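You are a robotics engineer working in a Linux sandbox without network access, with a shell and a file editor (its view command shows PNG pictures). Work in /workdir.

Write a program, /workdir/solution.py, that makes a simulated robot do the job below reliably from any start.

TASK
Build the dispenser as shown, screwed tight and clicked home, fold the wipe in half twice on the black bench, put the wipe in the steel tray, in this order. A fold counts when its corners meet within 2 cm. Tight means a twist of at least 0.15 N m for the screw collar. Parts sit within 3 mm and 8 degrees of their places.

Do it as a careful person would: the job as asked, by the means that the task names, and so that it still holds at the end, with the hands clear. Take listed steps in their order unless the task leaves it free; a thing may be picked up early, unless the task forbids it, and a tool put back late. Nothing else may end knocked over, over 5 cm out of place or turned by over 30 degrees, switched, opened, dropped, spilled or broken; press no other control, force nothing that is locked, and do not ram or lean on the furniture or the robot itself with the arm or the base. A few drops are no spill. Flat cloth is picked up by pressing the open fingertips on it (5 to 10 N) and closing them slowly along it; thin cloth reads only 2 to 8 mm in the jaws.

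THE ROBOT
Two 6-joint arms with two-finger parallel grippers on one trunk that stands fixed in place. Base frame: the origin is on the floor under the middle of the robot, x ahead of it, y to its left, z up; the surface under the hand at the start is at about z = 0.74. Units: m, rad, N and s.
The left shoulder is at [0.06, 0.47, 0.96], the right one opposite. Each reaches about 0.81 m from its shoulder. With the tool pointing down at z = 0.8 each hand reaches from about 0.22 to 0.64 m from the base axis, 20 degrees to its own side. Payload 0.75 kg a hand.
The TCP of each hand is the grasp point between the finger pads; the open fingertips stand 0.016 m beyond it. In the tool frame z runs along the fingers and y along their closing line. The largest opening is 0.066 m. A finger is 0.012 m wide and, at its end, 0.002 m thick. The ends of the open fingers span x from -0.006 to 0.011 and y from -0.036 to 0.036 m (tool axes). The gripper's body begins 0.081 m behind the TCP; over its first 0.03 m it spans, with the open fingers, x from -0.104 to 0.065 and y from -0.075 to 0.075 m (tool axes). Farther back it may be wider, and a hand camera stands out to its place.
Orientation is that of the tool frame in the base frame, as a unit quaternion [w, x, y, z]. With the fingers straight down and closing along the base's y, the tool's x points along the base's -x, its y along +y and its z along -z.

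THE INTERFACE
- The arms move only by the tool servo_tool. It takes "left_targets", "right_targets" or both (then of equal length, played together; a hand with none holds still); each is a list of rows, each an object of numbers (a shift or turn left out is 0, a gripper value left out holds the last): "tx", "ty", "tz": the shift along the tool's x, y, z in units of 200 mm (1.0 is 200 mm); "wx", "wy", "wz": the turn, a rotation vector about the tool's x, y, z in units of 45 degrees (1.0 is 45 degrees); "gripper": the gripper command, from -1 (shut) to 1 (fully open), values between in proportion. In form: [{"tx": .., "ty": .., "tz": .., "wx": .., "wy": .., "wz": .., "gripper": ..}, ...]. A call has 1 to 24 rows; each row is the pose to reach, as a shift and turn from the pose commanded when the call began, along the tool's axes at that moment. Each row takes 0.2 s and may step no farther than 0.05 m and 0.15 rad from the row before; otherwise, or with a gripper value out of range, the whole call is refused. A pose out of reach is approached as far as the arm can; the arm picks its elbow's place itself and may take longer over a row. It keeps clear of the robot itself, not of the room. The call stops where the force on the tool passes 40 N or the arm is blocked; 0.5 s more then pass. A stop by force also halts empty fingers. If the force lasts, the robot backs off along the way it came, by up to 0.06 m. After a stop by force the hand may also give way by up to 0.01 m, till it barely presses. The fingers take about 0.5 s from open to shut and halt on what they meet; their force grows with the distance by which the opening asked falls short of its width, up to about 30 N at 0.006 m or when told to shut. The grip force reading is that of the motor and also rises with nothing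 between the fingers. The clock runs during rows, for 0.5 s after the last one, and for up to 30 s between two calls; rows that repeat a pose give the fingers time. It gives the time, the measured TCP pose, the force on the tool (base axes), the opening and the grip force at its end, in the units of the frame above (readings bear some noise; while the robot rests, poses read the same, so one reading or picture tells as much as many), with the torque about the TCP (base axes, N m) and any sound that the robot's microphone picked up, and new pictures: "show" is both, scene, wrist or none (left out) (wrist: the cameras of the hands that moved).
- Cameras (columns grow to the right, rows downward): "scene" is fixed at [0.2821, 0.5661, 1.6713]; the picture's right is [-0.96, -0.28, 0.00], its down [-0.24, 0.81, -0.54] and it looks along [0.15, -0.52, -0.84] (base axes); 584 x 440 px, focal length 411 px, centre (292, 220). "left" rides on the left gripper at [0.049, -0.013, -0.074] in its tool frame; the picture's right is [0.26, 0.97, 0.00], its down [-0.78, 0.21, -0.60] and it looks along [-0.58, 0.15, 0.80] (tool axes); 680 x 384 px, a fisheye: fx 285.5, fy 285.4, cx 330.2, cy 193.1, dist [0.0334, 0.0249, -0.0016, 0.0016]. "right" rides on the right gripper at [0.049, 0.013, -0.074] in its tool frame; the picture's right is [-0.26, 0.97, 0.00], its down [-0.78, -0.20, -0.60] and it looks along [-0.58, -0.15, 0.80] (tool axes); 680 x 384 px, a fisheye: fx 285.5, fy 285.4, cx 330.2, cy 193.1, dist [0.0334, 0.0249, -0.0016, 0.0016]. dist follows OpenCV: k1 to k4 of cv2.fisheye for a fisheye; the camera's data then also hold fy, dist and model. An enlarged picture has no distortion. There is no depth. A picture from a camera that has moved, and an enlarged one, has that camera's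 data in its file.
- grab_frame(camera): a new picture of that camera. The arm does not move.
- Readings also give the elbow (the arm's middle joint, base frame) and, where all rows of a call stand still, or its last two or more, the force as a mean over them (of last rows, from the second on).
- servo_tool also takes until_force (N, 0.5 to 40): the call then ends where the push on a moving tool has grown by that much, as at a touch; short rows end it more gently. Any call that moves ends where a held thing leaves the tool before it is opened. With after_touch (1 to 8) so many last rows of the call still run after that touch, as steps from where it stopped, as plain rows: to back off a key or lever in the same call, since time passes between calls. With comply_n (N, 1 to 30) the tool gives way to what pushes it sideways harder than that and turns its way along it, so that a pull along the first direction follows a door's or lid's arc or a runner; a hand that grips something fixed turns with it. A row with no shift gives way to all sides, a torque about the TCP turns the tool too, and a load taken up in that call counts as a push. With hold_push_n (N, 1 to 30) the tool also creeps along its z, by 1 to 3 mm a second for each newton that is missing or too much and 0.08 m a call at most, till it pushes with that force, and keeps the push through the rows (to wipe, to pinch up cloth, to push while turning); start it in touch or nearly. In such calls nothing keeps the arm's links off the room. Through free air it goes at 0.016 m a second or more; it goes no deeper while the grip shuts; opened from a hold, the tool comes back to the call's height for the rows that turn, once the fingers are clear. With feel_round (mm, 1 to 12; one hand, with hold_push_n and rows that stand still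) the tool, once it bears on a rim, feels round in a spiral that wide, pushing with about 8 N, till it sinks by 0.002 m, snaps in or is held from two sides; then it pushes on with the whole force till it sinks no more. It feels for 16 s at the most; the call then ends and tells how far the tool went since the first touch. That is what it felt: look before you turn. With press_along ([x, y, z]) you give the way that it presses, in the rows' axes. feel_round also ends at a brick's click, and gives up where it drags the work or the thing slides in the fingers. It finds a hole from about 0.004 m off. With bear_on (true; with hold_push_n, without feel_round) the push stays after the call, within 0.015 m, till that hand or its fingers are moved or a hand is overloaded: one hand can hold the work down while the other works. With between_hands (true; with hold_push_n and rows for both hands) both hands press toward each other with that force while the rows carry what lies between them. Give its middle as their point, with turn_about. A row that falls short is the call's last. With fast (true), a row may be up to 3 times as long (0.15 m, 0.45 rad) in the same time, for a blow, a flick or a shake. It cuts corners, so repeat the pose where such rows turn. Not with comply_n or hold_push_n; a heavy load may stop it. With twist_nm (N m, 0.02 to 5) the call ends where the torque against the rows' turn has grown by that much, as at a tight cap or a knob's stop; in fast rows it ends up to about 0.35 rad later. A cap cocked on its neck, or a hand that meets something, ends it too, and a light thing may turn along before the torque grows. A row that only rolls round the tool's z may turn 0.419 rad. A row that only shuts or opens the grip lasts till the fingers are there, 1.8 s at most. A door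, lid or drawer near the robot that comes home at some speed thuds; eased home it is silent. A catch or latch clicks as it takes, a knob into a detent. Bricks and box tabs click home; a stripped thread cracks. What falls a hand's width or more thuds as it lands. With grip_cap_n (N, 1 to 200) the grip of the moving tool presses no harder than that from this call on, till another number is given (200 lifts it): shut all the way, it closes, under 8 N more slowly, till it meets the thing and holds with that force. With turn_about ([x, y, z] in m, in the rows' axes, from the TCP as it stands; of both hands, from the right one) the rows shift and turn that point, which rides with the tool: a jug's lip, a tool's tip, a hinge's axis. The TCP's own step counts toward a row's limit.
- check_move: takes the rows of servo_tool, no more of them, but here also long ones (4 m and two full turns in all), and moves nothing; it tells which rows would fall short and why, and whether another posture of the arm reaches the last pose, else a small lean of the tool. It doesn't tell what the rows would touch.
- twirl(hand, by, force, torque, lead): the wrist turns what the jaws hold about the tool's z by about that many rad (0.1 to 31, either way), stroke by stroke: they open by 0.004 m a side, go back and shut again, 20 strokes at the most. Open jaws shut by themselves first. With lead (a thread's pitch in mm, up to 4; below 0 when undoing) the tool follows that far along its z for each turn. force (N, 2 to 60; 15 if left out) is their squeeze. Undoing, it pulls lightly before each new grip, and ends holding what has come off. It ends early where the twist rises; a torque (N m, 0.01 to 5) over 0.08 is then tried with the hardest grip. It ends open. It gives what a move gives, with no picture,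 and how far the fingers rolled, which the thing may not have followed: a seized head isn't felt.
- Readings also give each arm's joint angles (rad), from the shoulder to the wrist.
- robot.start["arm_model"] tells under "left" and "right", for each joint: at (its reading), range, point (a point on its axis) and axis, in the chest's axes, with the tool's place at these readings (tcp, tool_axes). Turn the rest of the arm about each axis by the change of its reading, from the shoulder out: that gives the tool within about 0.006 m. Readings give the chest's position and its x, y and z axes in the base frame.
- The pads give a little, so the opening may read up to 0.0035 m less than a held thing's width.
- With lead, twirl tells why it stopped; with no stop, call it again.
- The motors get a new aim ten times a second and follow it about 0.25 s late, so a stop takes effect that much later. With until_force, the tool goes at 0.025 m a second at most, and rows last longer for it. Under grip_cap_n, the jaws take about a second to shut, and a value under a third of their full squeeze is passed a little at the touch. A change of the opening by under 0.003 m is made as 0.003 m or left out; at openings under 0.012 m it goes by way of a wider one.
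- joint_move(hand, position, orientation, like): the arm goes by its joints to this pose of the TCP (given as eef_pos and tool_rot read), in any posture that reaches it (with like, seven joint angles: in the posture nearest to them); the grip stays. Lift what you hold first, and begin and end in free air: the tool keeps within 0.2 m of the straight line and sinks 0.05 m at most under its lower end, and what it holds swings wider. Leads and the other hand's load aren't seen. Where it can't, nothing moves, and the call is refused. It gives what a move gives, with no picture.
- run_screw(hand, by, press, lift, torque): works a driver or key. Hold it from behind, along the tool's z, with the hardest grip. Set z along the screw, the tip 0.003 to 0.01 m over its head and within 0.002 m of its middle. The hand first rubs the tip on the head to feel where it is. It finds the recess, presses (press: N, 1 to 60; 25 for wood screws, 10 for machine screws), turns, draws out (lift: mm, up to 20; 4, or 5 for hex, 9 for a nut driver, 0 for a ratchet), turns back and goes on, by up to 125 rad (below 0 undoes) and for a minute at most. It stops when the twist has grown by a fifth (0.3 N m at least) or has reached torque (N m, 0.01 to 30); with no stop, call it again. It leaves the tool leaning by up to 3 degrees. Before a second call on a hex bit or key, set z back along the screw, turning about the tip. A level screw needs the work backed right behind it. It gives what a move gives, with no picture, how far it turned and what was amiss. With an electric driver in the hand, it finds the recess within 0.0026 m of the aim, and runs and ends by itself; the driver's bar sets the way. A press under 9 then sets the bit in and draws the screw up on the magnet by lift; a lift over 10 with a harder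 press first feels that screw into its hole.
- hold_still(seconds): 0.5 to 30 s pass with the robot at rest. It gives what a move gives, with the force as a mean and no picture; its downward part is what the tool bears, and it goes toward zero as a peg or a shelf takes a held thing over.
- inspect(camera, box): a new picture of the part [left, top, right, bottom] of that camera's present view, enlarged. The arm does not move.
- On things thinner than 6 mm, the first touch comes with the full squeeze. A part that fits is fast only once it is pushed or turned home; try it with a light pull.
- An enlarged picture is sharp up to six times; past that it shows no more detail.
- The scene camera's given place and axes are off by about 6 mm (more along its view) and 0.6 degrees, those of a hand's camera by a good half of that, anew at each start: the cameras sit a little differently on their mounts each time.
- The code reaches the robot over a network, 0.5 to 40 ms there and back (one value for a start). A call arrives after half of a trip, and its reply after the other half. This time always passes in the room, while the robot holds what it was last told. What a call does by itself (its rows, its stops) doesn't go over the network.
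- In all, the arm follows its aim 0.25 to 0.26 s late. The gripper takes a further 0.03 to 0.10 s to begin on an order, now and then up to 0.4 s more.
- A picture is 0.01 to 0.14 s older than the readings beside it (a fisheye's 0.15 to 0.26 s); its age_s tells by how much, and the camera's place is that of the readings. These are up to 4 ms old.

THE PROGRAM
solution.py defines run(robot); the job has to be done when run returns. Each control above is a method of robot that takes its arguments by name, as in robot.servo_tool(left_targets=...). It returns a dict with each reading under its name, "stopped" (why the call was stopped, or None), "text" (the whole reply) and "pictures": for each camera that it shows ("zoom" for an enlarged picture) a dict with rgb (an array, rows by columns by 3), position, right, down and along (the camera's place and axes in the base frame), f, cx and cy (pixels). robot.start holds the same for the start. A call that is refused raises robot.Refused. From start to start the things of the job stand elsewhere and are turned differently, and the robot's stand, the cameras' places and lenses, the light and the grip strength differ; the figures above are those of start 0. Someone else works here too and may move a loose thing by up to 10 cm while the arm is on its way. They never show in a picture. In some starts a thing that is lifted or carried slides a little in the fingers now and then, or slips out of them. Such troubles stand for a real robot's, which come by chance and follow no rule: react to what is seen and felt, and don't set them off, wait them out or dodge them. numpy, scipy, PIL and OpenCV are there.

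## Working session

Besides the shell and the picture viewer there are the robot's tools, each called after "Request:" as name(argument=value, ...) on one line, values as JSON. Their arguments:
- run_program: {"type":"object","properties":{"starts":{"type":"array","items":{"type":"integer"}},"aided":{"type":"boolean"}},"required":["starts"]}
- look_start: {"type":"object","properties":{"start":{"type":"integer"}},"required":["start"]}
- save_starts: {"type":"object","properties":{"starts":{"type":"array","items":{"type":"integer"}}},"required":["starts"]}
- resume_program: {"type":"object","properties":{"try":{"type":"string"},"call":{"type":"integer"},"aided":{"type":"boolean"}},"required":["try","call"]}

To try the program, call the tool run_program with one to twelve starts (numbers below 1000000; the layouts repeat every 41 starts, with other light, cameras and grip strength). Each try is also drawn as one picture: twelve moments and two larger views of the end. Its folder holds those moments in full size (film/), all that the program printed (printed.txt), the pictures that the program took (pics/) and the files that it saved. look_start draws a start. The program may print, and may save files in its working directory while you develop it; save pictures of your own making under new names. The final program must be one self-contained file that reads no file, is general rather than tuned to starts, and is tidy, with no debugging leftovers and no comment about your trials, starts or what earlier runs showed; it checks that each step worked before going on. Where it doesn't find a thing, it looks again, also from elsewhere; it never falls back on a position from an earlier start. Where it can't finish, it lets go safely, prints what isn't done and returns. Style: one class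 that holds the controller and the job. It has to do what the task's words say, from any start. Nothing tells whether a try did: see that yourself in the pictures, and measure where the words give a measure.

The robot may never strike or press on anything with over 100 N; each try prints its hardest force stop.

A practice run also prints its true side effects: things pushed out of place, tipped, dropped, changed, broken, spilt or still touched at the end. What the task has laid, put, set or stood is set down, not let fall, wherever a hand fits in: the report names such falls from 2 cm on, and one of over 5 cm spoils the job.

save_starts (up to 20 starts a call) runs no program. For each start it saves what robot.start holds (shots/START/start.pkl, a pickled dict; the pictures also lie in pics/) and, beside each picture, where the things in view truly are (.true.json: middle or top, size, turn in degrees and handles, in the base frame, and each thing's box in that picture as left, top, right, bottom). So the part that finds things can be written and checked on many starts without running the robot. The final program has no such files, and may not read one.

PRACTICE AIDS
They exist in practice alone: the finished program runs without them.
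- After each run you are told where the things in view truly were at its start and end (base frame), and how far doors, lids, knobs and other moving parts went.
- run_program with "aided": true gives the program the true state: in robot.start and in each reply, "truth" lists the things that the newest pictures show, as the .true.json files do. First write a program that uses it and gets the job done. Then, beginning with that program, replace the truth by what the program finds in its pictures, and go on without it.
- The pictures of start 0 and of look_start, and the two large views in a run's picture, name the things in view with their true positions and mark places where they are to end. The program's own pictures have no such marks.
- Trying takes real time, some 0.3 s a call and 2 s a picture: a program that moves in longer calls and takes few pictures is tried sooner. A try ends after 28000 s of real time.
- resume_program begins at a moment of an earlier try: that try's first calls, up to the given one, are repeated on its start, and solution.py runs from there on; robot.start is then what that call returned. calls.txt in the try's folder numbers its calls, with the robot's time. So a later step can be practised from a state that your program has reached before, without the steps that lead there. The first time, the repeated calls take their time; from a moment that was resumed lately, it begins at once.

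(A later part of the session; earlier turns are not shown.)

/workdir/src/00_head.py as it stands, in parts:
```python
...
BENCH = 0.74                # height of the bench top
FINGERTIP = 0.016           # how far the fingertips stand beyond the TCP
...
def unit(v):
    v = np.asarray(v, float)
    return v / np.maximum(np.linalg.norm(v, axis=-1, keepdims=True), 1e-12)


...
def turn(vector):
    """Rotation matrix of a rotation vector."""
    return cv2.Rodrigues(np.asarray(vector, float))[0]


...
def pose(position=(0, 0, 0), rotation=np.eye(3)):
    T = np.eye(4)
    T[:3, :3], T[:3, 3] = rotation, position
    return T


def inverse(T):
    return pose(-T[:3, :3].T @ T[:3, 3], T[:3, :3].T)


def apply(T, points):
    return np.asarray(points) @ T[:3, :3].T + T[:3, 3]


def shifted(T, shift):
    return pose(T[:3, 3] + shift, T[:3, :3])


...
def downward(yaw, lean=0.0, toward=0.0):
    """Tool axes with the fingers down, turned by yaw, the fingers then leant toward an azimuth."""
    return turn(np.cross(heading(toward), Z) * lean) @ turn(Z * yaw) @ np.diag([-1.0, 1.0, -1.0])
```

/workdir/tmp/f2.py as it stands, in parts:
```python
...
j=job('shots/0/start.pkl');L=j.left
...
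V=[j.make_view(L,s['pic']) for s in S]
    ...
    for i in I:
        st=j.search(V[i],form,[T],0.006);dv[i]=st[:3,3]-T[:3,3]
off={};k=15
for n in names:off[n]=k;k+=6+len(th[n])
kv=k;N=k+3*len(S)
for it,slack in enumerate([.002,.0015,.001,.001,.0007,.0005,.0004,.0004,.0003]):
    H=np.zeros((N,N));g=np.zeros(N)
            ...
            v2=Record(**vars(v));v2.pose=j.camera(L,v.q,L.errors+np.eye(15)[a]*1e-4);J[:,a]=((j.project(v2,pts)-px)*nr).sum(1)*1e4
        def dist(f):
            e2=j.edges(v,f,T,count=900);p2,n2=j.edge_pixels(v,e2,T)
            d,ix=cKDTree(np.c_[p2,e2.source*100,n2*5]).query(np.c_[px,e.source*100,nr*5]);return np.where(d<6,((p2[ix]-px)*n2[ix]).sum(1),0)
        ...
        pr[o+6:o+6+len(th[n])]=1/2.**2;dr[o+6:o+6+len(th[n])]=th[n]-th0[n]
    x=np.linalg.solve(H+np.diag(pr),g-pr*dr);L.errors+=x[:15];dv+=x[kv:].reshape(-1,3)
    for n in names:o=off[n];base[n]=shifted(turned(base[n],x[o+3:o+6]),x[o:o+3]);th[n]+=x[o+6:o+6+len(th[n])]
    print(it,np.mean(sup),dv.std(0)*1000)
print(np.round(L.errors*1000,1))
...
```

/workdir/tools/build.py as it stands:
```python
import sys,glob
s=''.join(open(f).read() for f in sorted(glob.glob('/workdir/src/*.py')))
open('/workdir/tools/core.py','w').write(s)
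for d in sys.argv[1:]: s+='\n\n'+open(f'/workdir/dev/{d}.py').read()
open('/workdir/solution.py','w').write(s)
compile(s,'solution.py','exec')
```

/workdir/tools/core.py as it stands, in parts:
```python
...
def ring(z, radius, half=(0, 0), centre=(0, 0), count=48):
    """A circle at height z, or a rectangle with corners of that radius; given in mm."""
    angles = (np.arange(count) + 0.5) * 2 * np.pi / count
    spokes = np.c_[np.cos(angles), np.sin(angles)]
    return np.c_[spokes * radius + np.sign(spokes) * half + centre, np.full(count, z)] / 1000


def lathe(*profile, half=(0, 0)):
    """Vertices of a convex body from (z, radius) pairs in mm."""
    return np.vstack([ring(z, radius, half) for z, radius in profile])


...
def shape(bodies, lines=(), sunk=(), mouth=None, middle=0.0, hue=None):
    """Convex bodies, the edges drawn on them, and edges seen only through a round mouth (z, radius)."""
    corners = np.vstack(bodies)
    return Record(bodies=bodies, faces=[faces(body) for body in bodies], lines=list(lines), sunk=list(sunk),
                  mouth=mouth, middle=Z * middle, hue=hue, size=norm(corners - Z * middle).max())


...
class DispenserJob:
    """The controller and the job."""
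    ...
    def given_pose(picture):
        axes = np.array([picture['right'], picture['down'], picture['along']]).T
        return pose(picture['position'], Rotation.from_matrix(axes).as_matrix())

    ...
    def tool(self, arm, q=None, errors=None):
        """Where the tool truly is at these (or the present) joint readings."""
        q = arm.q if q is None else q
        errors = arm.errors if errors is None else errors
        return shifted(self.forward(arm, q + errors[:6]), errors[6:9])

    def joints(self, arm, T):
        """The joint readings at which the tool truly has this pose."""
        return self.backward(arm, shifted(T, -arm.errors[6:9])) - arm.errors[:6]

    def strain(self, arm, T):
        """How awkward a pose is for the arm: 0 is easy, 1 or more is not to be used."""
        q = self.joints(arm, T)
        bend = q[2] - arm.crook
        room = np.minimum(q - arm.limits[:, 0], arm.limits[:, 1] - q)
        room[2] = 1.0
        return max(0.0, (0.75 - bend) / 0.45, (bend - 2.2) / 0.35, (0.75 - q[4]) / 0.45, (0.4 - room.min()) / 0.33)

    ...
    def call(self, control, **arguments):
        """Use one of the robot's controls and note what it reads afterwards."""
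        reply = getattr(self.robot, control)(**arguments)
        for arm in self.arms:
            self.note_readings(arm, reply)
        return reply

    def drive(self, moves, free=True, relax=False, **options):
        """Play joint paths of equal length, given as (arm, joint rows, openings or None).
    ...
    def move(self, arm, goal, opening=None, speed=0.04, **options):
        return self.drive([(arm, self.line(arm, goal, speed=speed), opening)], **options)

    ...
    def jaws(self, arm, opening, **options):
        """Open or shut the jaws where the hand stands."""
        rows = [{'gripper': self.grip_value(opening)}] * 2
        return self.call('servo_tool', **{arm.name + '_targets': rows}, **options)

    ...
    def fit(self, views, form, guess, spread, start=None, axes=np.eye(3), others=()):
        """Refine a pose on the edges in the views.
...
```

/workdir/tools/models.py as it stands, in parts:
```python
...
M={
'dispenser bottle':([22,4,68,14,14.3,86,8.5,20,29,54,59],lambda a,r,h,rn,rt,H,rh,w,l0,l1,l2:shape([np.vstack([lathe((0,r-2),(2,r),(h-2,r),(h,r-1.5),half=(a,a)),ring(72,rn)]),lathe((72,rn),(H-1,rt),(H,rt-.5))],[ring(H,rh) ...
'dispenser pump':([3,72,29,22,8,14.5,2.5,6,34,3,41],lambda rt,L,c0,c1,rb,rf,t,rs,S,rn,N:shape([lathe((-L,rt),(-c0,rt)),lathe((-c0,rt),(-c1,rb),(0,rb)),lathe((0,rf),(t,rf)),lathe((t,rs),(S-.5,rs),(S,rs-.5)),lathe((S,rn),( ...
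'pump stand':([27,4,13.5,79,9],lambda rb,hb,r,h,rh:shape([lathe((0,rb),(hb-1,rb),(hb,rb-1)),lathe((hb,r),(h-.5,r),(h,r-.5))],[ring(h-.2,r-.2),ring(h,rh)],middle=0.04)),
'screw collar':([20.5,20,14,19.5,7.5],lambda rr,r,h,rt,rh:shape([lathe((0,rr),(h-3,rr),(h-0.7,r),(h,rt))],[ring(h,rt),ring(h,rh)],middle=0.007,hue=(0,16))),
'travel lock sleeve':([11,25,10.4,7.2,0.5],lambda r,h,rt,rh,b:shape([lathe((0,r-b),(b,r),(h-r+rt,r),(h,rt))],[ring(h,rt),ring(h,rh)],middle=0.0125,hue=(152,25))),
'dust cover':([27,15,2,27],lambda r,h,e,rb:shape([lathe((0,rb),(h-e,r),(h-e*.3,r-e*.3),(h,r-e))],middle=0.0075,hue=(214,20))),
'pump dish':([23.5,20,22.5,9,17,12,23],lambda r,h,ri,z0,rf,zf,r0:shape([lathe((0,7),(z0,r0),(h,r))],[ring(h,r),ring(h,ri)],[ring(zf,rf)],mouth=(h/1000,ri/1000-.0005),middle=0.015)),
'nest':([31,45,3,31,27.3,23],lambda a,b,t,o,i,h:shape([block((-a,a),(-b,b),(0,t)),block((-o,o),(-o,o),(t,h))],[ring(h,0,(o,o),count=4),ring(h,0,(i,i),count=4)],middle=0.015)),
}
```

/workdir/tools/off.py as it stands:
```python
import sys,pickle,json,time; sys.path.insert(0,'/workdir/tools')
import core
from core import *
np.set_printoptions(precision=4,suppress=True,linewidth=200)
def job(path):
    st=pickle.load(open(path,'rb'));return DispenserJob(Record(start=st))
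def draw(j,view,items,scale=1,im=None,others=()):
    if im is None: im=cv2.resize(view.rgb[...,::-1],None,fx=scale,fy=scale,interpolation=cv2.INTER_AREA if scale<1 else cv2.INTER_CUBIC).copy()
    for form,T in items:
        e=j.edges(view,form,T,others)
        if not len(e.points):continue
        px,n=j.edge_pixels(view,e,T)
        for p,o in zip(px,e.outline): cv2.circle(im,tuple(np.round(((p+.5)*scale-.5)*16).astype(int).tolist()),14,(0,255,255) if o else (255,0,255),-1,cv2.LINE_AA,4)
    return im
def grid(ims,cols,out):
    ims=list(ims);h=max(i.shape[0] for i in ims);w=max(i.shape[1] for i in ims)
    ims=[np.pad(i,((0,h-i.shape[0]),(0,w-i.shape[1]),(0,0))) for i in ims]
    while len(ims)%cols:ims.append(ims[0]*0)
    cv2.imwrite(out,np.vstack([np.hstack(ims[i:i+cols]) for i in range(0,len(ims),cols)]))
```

View /workdir/tmp/a.png

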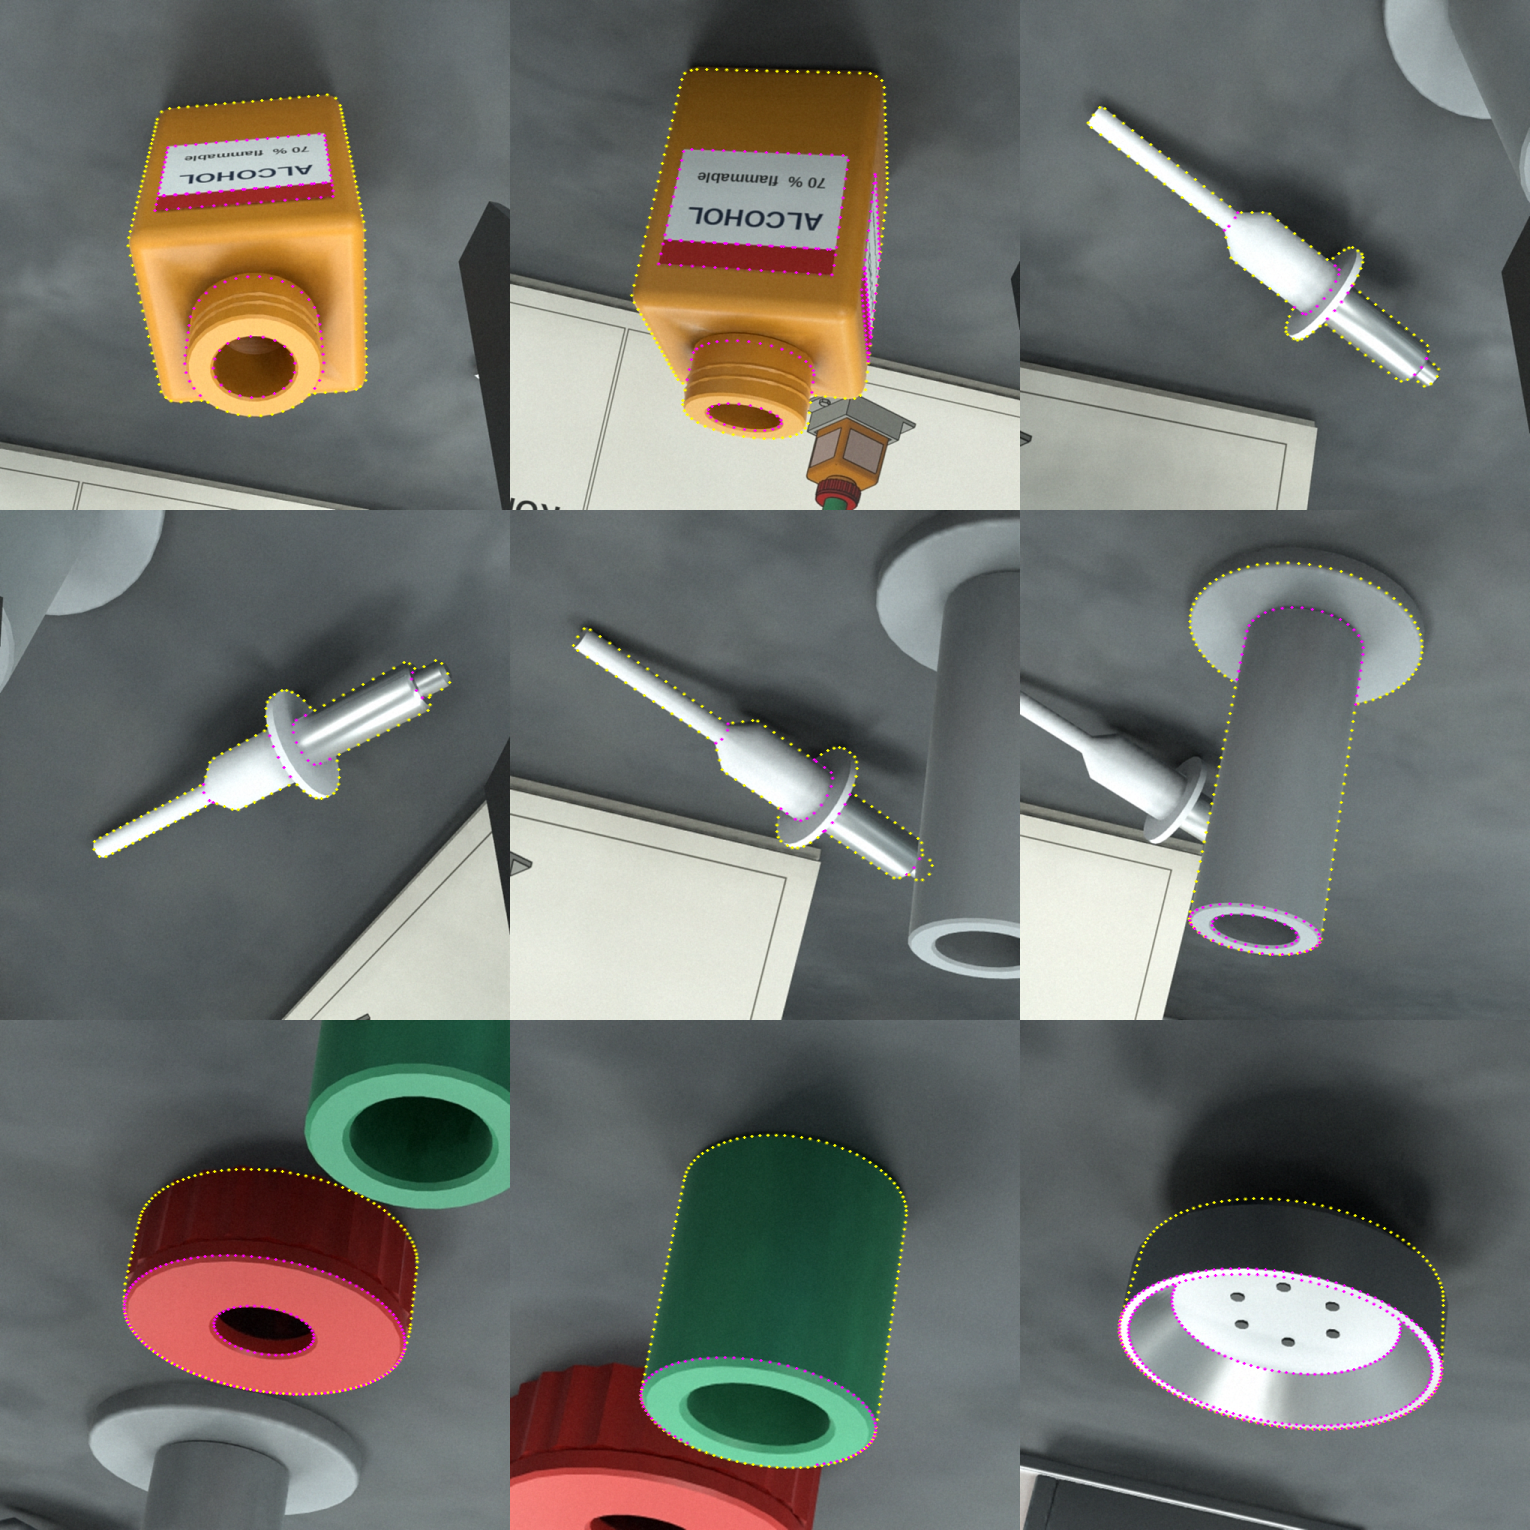

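```bash
cd /workdir && python - <<'E'
import re
s=open('tools/models.py').read()
s=s.replace("([11,25,10.4,7.2,0.5],lambda r,h,rt,rh,b:shape([lathe((0,r-b),(b,r),(h-r+rt,r),(h,rt))],[ring(h,rt),ring(h,rh)]","([11,25,7.2,0.5],lambda r,h,rh,b:shape([lathe((0,r-b),(0.6,r),(h-.6,r),(h,r-.6))],[ring(h,r-.6),ring(h,rh)]")
s=s.replace("([27,4,13.5,79,9],","([28,4,14,79,9.2],").replace("(hb-1,rb),(hb,rb-1)),lathe((hb,r),(h-.5,r),(h,r-.5))],[ring(h-.2,r-.2),","(hb,rb)),lathe((hb,r),(h,r))],[ring(hb,rb),ring(h,r),")
s=s.replace("[22,4,68,14,14.3,86,8.5,20,29,54,59]","[22,4,69,15,15,86,9,20,27.5,53.5,60]").replace("[3,72,29,22,8,14.5,2.5,6,34,3,41]","[2.8,72.5,30,24,7.6,14.5,2.2,6.2,33.7,3.2,40.5]").replace("[31,45,3,31,27.3,23]","[31.8,46,2,31.8,27.8,22]").replace("[20.5,20,14,19.5,7.5]","[20.7,20.5,14,20,7.3]")
open('tools/models.py','w').write(s)
s=open('tmp/f2.py').read()
s=s.replace("kv=k;N=k+3*len(S)","kf=k;k+=1;kv=k;N=k+3*len(S);fs=0\nTT={t['name']:t for t in json.load(open('shots/0/pics/000_scene.true.json'))['things']}\nCON={'dispenser bottle':[({0:1,1:1},26,.1),({5:1},86,.25)],'dispenser pump':[({1:1,10:1},113,.3)],'pump stand':[({0:1},28,.1),({3:1},79,.3)],'screw collar':[({2:1},14,.25)],'travel lock sleeve':[({0:1},11,.1),({1:1},25,.25)],'dust cover':[({0:1},27,.12),({1:1},15,.25)],'pump dish':[({0:1},23.5,.12),({1:1},20,.25)]}")
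s=s.replace("        def dist(f):","        J[:,kf]=((px-v.centre)*nr).sum(1)\n        def dist(f):")
s=s.replace("    x=np.linalg.solve(H+","""    pr[kf]=1/float(sys.argv[1])**2;dr[kf]=fs
    for n in CON:
        for c,val,sg in CON[n]:
            a=np.zeros(N);cur=0
            for ii in c:a[off[n]+6+ii]=1;cur+=th[n][ii]
            H+=np.outer(a,a)/sg**2;g+=a*(val-cur)/sg**2
    x=np.linalg.solve(H+""")
s=s.replace("    print(it,","    fs+=x[kf]\n    for v in V:v.focal=v.focal*(1+x[kf])\n    print(it,round(fs,4),")
s=s.replace("[.002,.0015,.001,.001,","[.0015,.001,.001,.0007,")
s=s.replace("dv[i]=st[:3,3]-T[:3,3]","st=j.fit([V[i]],form,T,[.003,.003,.001,1e-4,1e-4,.03],start=st).pose;dv[i]=st[:3,3]-T[:3,3]")
open('tmp/f2.py','w').write(s)
E
export OMP_NUM_THREADS=1 OPENBLAS_NUM_THREADS=1; python tmp/f2.py 0.02 | tail -11; python tmp/f2.py 0.00001 | tail -11; python -c "
import json
for t in json.load(open('shots/0/pics/000_scene.true.json'))['things']: print({k:v for k,v in t.items() if k!='box'})" | cut -c1-260
```

```text
8 0.0002 0.8806145810122541 [0.3551 0.2591 0.3442]
[  4.5  -0.2   2.3   4.4  -7.6 -24.2   0.   -0.1   1.5   3.    1.9  -3.8  -0.1  -0.   -0.7]
dispenser bottle [22.3   3.75 69.2  15.16 15.24 85.69  8.95 20.15 27.47 53.17 59.63] [0.5937 0.2121 0.74  ] [-0.  0.  1.]
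dispenser pump [ 2.83 72.43 30.19 24.1   7.63 14.48  2.13  6.24 33.68  3.23 40.5 ] [0.6687 0.3753 0.7531] [0.3642 0.9179 0.1573]
pump stand [27.89  4.64 14.01 78.73  9.13] [0.5872 0.3931 0.74  ] [-0. -0.  1.]
screw collar [20.97 20.64 13.62 20.56  7.35] [0.5079 0.3827 0.74  ] [0. 0. 1.]
travel lock sleeve [11.22 25.17  7.43  0.76] [0.4422 0.3829 0.74  ] [0. 0. 1.]
dust cover [27.29 14.41  2.5  27.3 ] [0.3577 0.3803 0.74  ] [0. 0. 1.]
pump dish [23.59 20.05 22.22  8.5  17.02 13.52 22.81] [0.3256 0.2465 0.74  ] [-0.  0.  1.]
nest [31.98 46.23  1.39 32.13 27.98 21.25] [0.4689 0.2477 0.74  ] [ 0. -0.  1.]
[0.84 0.84 0.78 0.89 0.94 0.85 0.94 0.92 0.95 0.81 0.85 0.83 0.81 0.73 0.81 0.86 0.82 0.82 0.91 0.86 0.99 1.   1.   1.   0.92 0.89 0.9  0.86 1.   0.85 0.91 0.88 0.74 0.95]
8 -0.0 0.8810048355973088 [0.3554 0.2588 0.3441]
[  3.9  -0.1   2.3   4.4  -7.6 -24.2   0.   -0.1   1.5   3.    1.9  -3.8  -0.1  -0.   -0.7]
dispenser bottle [22.3   3.75 69.2  15.16 15.24 85.69  8.95 20.15 27.47 53.17 59.63] [0.5935 0.2118 0.74  ] [-0.  0.  1.]
dispenser pump [ 2.83 72.43 30.19 24.1   7.63 14.48  2.13  6.24 33.68  3.23 40.5 ] [0.6686 0.3749 0.7531] [0.3648 0.9177 0.1572]
pump stand [27.89  4.65 14.01 78.73  9.13] [0.5872 0.3927 0.74  ] [-0. -0.  1.]
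screw collar [20.97 20.64 13.62 20.56  7.35] [0.5078 0.3825 0.74  ] [0. 0. 1.]
travel lock sleeve [11.22 25.17  7.43  0.93] [0.4422 0.3827 0.74  ] [0. 0. 1.]
dust cover [27.29 14.41  2.5  27.3 ] [0.3576 0.3802 0.74  ] [0. 0. 1.]
pump dish [23.59 20.03 22.22  8.49 17.03 13.51 22.82] [0.3255 0.2464 0.74  ] [-0.  0.  1.]
nest [31.98 46.23  1.38 32.13 27.97 21.25] [0.4687 0.2474 0.74  ] [ 0. -0.  1.]
[0.84 0.84 0.77 0.89 0.94 0.85 0.94 0.92 0.95 0.8  0.86 0.83 0.82 0.73 0.81 0.85 0.82 0.82 0.95 0.86 1.   1.   0.99 1.   0.92 0.89 0.9  0.86 1.   0.84 0.91 0.88 0.72 0.95]
{'name': 'dispenser bottle', 'centre': [0.59, 0.209, 0.783], 'size': [0.052, 0.052, 0.086], 'yaw': -68.0, 'tilt': 0, 'foot_top_z': [0.74, 0.826]}
{'name': 'dispenser pump', 'centre': [0.66, 0.358, 0.752], 'size': [0.029, 0.029, 0.113], 'yaw': 157.0, 'tilt': 81, 'foot_top_z': [0.726, 0.777]}
{'name': 'travel lock sleeve', 'centre': [0.44, 0.381, 0.752], 'size': [0.022, 0.022, 0.025], 'yaw': -84.0, 'tilt': 0, 'foot_top_z': [0.74, 0.765]}
{'name': 'screw collar', 'centre': [0.506, 0.38, 0.747], 'size': [0.041, 0.041, 0.014], 'yaw': -166.0, 'tilt': 0, 'foot_top_z': [0.74, 0.754]}
{'name': 'pump dish', 'centre': [0.322, 0.244, 0.75], 'size': [0.047, 0.047, 0.02], 'yaw': 137.0, 'tilt': 0, 'foot_top_z': [0.74, 0.76]}
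{'name': 'dust cover', 'centre': [0.355, 0.378, 0.747], 'size': [0.054, 0.054, 0.015], 'yaw': -147.0, 'tilt': 0, 'foot_top_z': [0.74, 0.755]}
{'name': 'wipe', 'centre': [0.456, -0.036, 0.74], 'corners': [[0.294, -0.175, 0.741], [0.597, -0.193, 0.741], [0.609, 0.11, 0.741], [0.306, 0.127, 0.741]], 'top_z': 0.741, 'own_corners': [[0.306, 0.127, 0.741], [0.294, -0.175, 0.741], [0.597, -0.193, 0.741], [
{'name': 'black bench', 'top': [0.602, 0.0, 0.74], 'size': [1.32, 0.688], 'yaw': -90.0}
{'name': 'tray', 'top': [0.46, -0.335, 0.744], 'size': [0.214, 0.214], 'yaw': -90.0}
{'name': 'steel tray', 'centre': [0.46, -0.335, 0.751], 'size': [0.22, 0.22, 0.022], 'yaw': -90.0, 'tilt': 0, 'foot_top_z': [0.74, 0.762]}
{'name': 'pump stand', 'centre': [0.585, 0.39, 0.779], 'size': [0.056, 0.056, 0.079], 'yaw': -90.0, 'tilt': 0, 'foot_top_z': [0.74, 0.819]}
```

```bash
cd /workdir
python - <<'E'
import sys;sys.path.insert(0,'tools')
from off import *
j=job('shots/0/start.pkl');L=j.left
print(L.lengths,L.crook,L.limits,L.shoulder,L.signs,L.q)
for s in range(20):
    T={}
    for c in('scene','left','right'):
        T.update({t['name']:t for t in json.load(open(f'shots/{s}/pics/000_{c}.true.json'))['things']})
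    print(s,{k:v for k,v in T.get('dispenser leaflet',{}).items() if k not in('name','box')},T['black bench']['top'],[n for n in T if n not in('dispenser bottle','dispenser pump','travel lock sleeve','screw collar','pump dish','dust cover','wipe','steel tray','pump stand','black bench','dispenser leaflet','tray')])
    jj=job(f'shots/{s}/start.pkl');print('   ',jj.tool(jj.left)[:3,3],jj.tool(jj.right)[:3,3])
E
```

```text
[0.3059 0.3    0.1998] 0.19605805503290913 [[-3.0543  3.0543]
 [-1.8151  1.2217]
 [ 0.0349  3.1067]
 [-3.0543  3.0543]
 [-1.8326  2.1991]
 [-3.0543  3.0543]] [0.0602 0.47   0.9599] [-1.  1.  1. -1.  1. -1.] [-0.6139  0.0929  1.4419 -0.0005  1.6284 -0.6119]
0 {} [0.602, 0.0, 0.74] []
    [0.3729 0.2495 1.0642] [ 0.3409 -0.0881  0.9904]
1 {'centre': [0.77, 0.227, 0.873], 'size': [0.42, 0.193, 0.265], 'yaw': -81.0, 'tilt': 0, 'foot_top_z': [0.74, 1.005]} [0.602, 0.0, 0.74] []
    [0.3891 0.3327 1.0241] [ 0.3505 -0.0264  0.9814]
2 {} [0.652, 0.0, 0.74] []
    [0.3373 0.2477 1.0473] [ 0.2811 -0.0639  1.0665]
3 {} [0.602, 0.0, 0.74] []
    [0.3316 0.2558 1.058 ] [ 0.3496 -0.0319  0.9762]
4 {} [0.552, 0.0, 0.74] []
    [0.373  0.3394 1.0232] [ 0.3495 -0.0282  0.9519]
5 {'centre': [0.79, 0.221, 0.873], 'size': [0.42, 0.193, 0.265], 'yaw': -92.0, 'tilt': 0, 'foot_top_z': [0.74, 1.005]} [0.602, 0.05, 0.74] []
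    [0.4118 0.3228 1.0361] [ 0.3502 -0.0067  0.9513]
6 {} [0.652, -0.15, 0.74] []
    [0.3274 0.1348 0.9904] [ 0.3179 -0.1541  1.042 ]
7 {} [0.602, 0.0, 0.74] []
    [0.3505 0.2287 1.0775] [ 0.279  -0.0736  1.0438]
8 {} [0.552, 0.05, 0.74] []
    [0.3313 0.2553 1.0635] [ 0.3497 -0.0311  0.9524]
9 {} [0.602, 0.05, 0.74] []
    [0.3939 0.418  0.978 ] [0.3507 0.0092 0.9508]
10 {} [0.552, 0.05, 0.74] []
    [0.368  0.4086 1.021 ] [ 0.2875 -0.0037  1.0448]
11 {} [0.552, -0.1, 0.74] []
    [0.2686 0.1083 1.065 ] [ 0.3236 -0.1402  0.9934]
12 {'centre': [0.75, 0.123, 0.873], 'size': [0.42, 0.193, 0.265], 'yaw': -95.0, 'tilt': 0, 'foot_top_z': [0.74, 1.005]} [0.552, 0.05, 0.74] []
    [0.4545 0.3851 1.0087] [ 0.2858 -0.0402  1.037 ]
13 {} [0.702, -0.1, 0.74] ['brass thumb nut', 'plug-in silencer', 'suction cup']
    [0.3162 0.7248 0.9824] [ 0.3278 -0.1311  1.0282]
14 {} [0.602, -0.1, 0.74] []
    [0.2637 0.1211 1.083 ] [ 0.3245 -0.1388  1.0218]
15 {} [0.602, 0.0, 0.74] []
    [0.3444 0.2998 1.042 ] [ 0.3442 -0.073   0.9756]
16 {} [0.602, 0.0, 0.74] []
    [0.392  0.243  1.0406] [ 0.3415 -0.0849  1.0238]
17 {} [0.602, -0.05, 0.74] []
    [0.3409 0.2432 1.078 ] [ 0.2857 -0.0367  1.0636]
18 {} [0.552, 0.05, 0.74] []
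    [0.3266 0.3438 1.0178] [0.3502 0.0083 0.9512]
19 {} [0.652, 0.0, 0.74] []
    [0.4135 0.2837 1.0024] [ 0.2765 -0.0835  1.0524]
```

```bash
cd /workdir && cat > dev/util.py <<'E'
import pickle,time
np.set_printoptions(precision=4,suppress=True,linewidth=200)
_n=[0]
def snap(j,tag,c,size,save=True):
    robot=j.robot;sc=j.scene0 if hasattr(j,'scene0') else robot.start['pictures']['scene'];C=j.given_pose(sc)
    d=apply(inverse(C),c);u=sc['cx']+sc['f']*d[0]/d[2];v=sc['cy']+sc['f']*d[1]/d[2];h=size/d[2]*sc['f']
    r=robot.inspect(camera='scene',box=[float(x) for x in(max(0,u-h*1.33),max(0,v-h),min(584,u+h*1.33),min(440,v+h))])
    if save:cv2.imwrite('s%02d_%s.png'%(_n[0],tag),r['pictures']['zoom']['rgb'][...,::-1]);_n[0]+=1
    return r
E
cat > dev/grip1.py <<'E'
def run(robot):
    j=DispenserJob(robot);L,R=j.arms;log=[];shots=[]
    def note(tag):log.append(dict(tag=tag,q=L.q.copy(),cmd=L.command.copy(),F=L.force.copy(),T=L.torque.copy()))
    j.move(R,pose([0.35,-0.5,0.98],downward(0)))
    eye=np.array(robot.start['pictures']['scene']['position'])
    p=np.array([0.55,0.2,1.07]);d=unit(eye-p);z=unit(np.cross(d,Z));z*=np.sign(z[0]);z=turn(d*-0.5)@z
    print(z,d)
    j.move(L,pose([0.45,0.25,1.05],downward(0,0.8,0)))
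    for k,Rm in enumerate([np.c_[np.cross(d,z),d,z],np.c_[-d,np.cross(z,-d),z],np.c_[np.cross(-d,z),-d,z]]):
        T=pose(p,Rm);q=j.joints(L,T);print(k,j.strain(L,T),q)
        if j.strain(L,T)>1:continue
        n=int(abs(q-L.q).sum()/0.09)+3
        j.drive([(L,L.q+np.linspace(0,1,n)[1:,None]*(q-L.q),None)]);note('air')
        for w in(0.066,0.02):
            j.jaws(L,w);j.call('hold_still',seconds=0.5)
            for c,s in((-0.09,0.17),(-0.03,0.07)):
                if w<0.03 and s>0.1 and k!=1:continue
                r=snap(j,'g',apply(j.tool(L),Z*c),s,False);shots.append(dict(k=k,w=L.width,T=j.tool(L),pic=r['pictures']['zoom']))
    q=j.joints(L,pose([0.45,0.47,0.95],downward(0)));n=int(abs(q-L.q).sum()/0.09)+3
    j.drive([(L,L.q+np.linspace(0,1,n)[1:,None]*(q-L.q),None)]);note('air');j.jaws(L,0)
    for p,Rm in(([0.45,0.5],downward(0)),([0.6,0.5],downward(0,0.5,0)),([0.5,0.52],downward(0.6,0.5,-1.57))):
        T=pose(np.r_[p,BENCH]-Rm[:,2]*FINGERTIP,Rm);j.move(L,shifted(T,Z*0.1));note('air')
        for h in(0.02,0.01,0.005,0,-0.003,-0.006,-0.009,-0.012,-0.015,-0.018,-0.012,-0.006,0,0.01,0.1):
            r=j.drive([(L,[j.joints(L,shifted(T,Z*h))]*3,None)],free=h>0.004) if h<0.015 else j.move(L,shifted(T,Z*h))
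            j.call('hold_still',seconds=0.5);note('press');print(h,r['stopped'],np.round((apply(j.tool(L),Z*FINGERTIP)-np.r_[p,BENCH])*1000,1),L.force,L.torque)
    print(r['text'],r.keys())
    pickle.dump(dict(log=log,shots=shots),open('log.pkl','wb'))
E
python tools/build.py util grip1
```

```text
(no output)
```

Request:
run_program(starts=[0], aided=true)

```text
start 0: the program ran to its end; ended at 162 s after 127 calls; force stops 5, the hardest at 42 N; side effects: none; picture: runs/009_start0/film.png
truly, at the start (base frame, m): dispenser bottle middle [0.59, 0.209, 0.783], turned -68.0 degrees; dispenser pump middle [0.66, 0.358, 0.752], turned 157.0 degrees; travel lock sleeve middle [0.44, 0.381, 0.752], turned -84.0 degrees; screw collar middle [0.506, 0.38, 0.747], turned -166.0 degrees; pump dish middle [0.322, 0.244, 0.75], turned 137.0 degrees; dust cover middle [0.355, 0.378, 0.747], turned -147.0 degrees; wipe middle [0.456, -0.036, 0.74], its own corners [[0.306, 0.127, 0.741], [0.294, -0.175, 0.741], [0.597, -0.193, 0.741], [0.609, 0.11, 0.741]], 100% lying open; black bench top [0.602, 0.0, 0.74], turned -90.0 degrees; tray top [0.46, -0.335, 0.744], turned -90.0 degrees; steel tray middle [0.46, -0.335, 0.751], turned -90.0 degrees; pump stand middle [0.585, 0.39, 0.779], turned -90.0 degrees
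truly, at the end (base frame, m): dispenser bottle middle [0.59, 0.209, 0.783], turned -68.0 degrees; dispenser pump middle [0.66, 0.358, 0.752], turned 157.0 degrees; travel lock sleeve middle [0.44, 0.381, 0.752], turned -84.0 degrees; screw collar middle [0.506, 0.38, 0.747], turned -166.0 degrees; pump dish middle [0.322, 0.244, 0.75], turned 137.0 degrees; dust cover middle [0.355, 0.378, 0.747], turned -147.0 degrees; wipe middle [0.456, -0.036, 0.74], its own corners [[0.306, 0.127, 0.741], [0.294, -0.175, 0.741], [0.597, -0.193, 0.741], [0.609, 0.11, 0.741]], 100% lying open; black bench top [0.602, 0.0, 0.74], turned -90.0 degrees; tray top [0.46, -0.335, 0.744], turned -90.0 degrees; pump stand middle [0.585, 0.39, 0.779], turned -90.0 degrees; steel tray middle [0.46, -0.335, 0.751], turned -90.0 degrees; plug-in silencer middle [0.55, 0.912, 0.766], turned -90.0 degrees; suction cup middle [0.55, 0.956, 0.768], turned -90.0 degrees

0.005 None [ 0.2 -0.9  5.4] [1.89 0.51 2.82] [0.06 0.04 0.01]
0 None [-0.2 -0.9  2.4] [-13.26  -3.23   8.31] [ 0.1  -0.12 -0.16]
-0.003 None [-0.1 -0.9  2.2] [-13.92  -3.46  11.97] [0.08 0.05 0.12]
-0.006 None [ 0.  -0.7  2. ] [-17.41  -3.15  17.89] [0.11 0.04 0.14]
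-0.009 None [ 0.1 -0.7  2. ] [-8.08  1.99 21.3 ] [-0.04  0.3  -0.12]
-0.012 None [ 0.  -0.5  1.8] [-21.36  -1.95  27.01] [0.13 0.02 0.19]
-0.015 stopped in row 3 (left hand): the force on the tool passed its limit at 40 N (the readings are from after the stop); the commanded pose is now the measured one [-0.5 -0.9  2.4] [-1.91 -0.49  3.07] [0.04 0.02 0.02]
-0.018 stopped in row 3 (left hand): the force on the tool passed its limit at 42 N (the readings are from after the stop); the commanded pose is now the measured one [-0.5 -0.9  2.3] [2.93 1.92 2.59] [-0.05  0.1  -0.15]
-0.012 None [-0.  -0.3  1.7] [-6.14  3.59 28.08] [-0.3   0.36 -0.37]
-0.006 None [-0.  -0.4  1.8] [-15.76  -1.46  21.68] [-0.11  0.15  0.08]
0 None [-0.2 -0.7  2.1] [3.05 3.67 6.86] [-0.23  0.14 -0.17]
0.01 None [-1.7 -1.3  6.9] [ 9.96  2.95 -6.12] [ 0.04 -0.06  0.07]
0.1 None [ -1.9  -0.5 100.6] [-0.76 -0.31 -5.67] [ 0.01 -0.15 -0.03]
clock: 161.0
left_eef_pos: [0.4978, 0.527, 0.8543]
left_tool_rot: [-0.072, -0.29, 0.925, -0.234]
left_contact_force: [-1.2, -0.9, -6.0]
left_ft_torque: [-0.03, -0.17, -0.01]
left_grip_width: 0.0
left_gripper_force: 0.0
left_joint angles: [-0.333, 0.545, 0.0, 1.571, 0.494, 1.241, 0.059]
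left_elbow: [0.2549, 0.5381, 1.1861]
right_eef_pos: [0.3495, -0.5003, 0.9749]
right_tool_rot: [-0.003, 0.0, 1.0, 0.007]
right_contact_force: [-0.7, -0.2, 0.1]
right_ft_torque: [0.01, -0.01, 0.0]
right_grip_width: 0.0659
right_gripper_force: 0.1
right_joint angles: [-0.113, -0.175, 0.0, 2.054, 0.014, 1.269, -0.119]
right_elbow: [0.066, -0.4711, 1.2662]
left joints allow a turn about the tool's z of: [2.967, -2.967]
chest position: [-0.0001, -0.0001, 0.9604]
chest axes: [[1.0, 0.0, 0.0], [0.0, 1.0, 0.0], [0.0, 0.0, 1.0]]
stops so far: 5, the hardest at 42 N dict_keys(['stopped', 'text', 'clock', 'left_eef_pos', 'left_tool_rot', 'left_contact_force', 'left_ft_torque', 'left_grip_width', 'left_gripper_force', 'left_joint angles', 'left_elbow', 'right_eef_pos', 'right_tool_rot', 'right_contact_force', 'right_ft_torque', 'right_grip_width', 'right_gripper_force', 'right_joint angles', 'right_elbow', "left joints allow a turn about the tool's z of", 'chest position', 'chest axes', 'stops so far', 'truth', 'pictures'])
```

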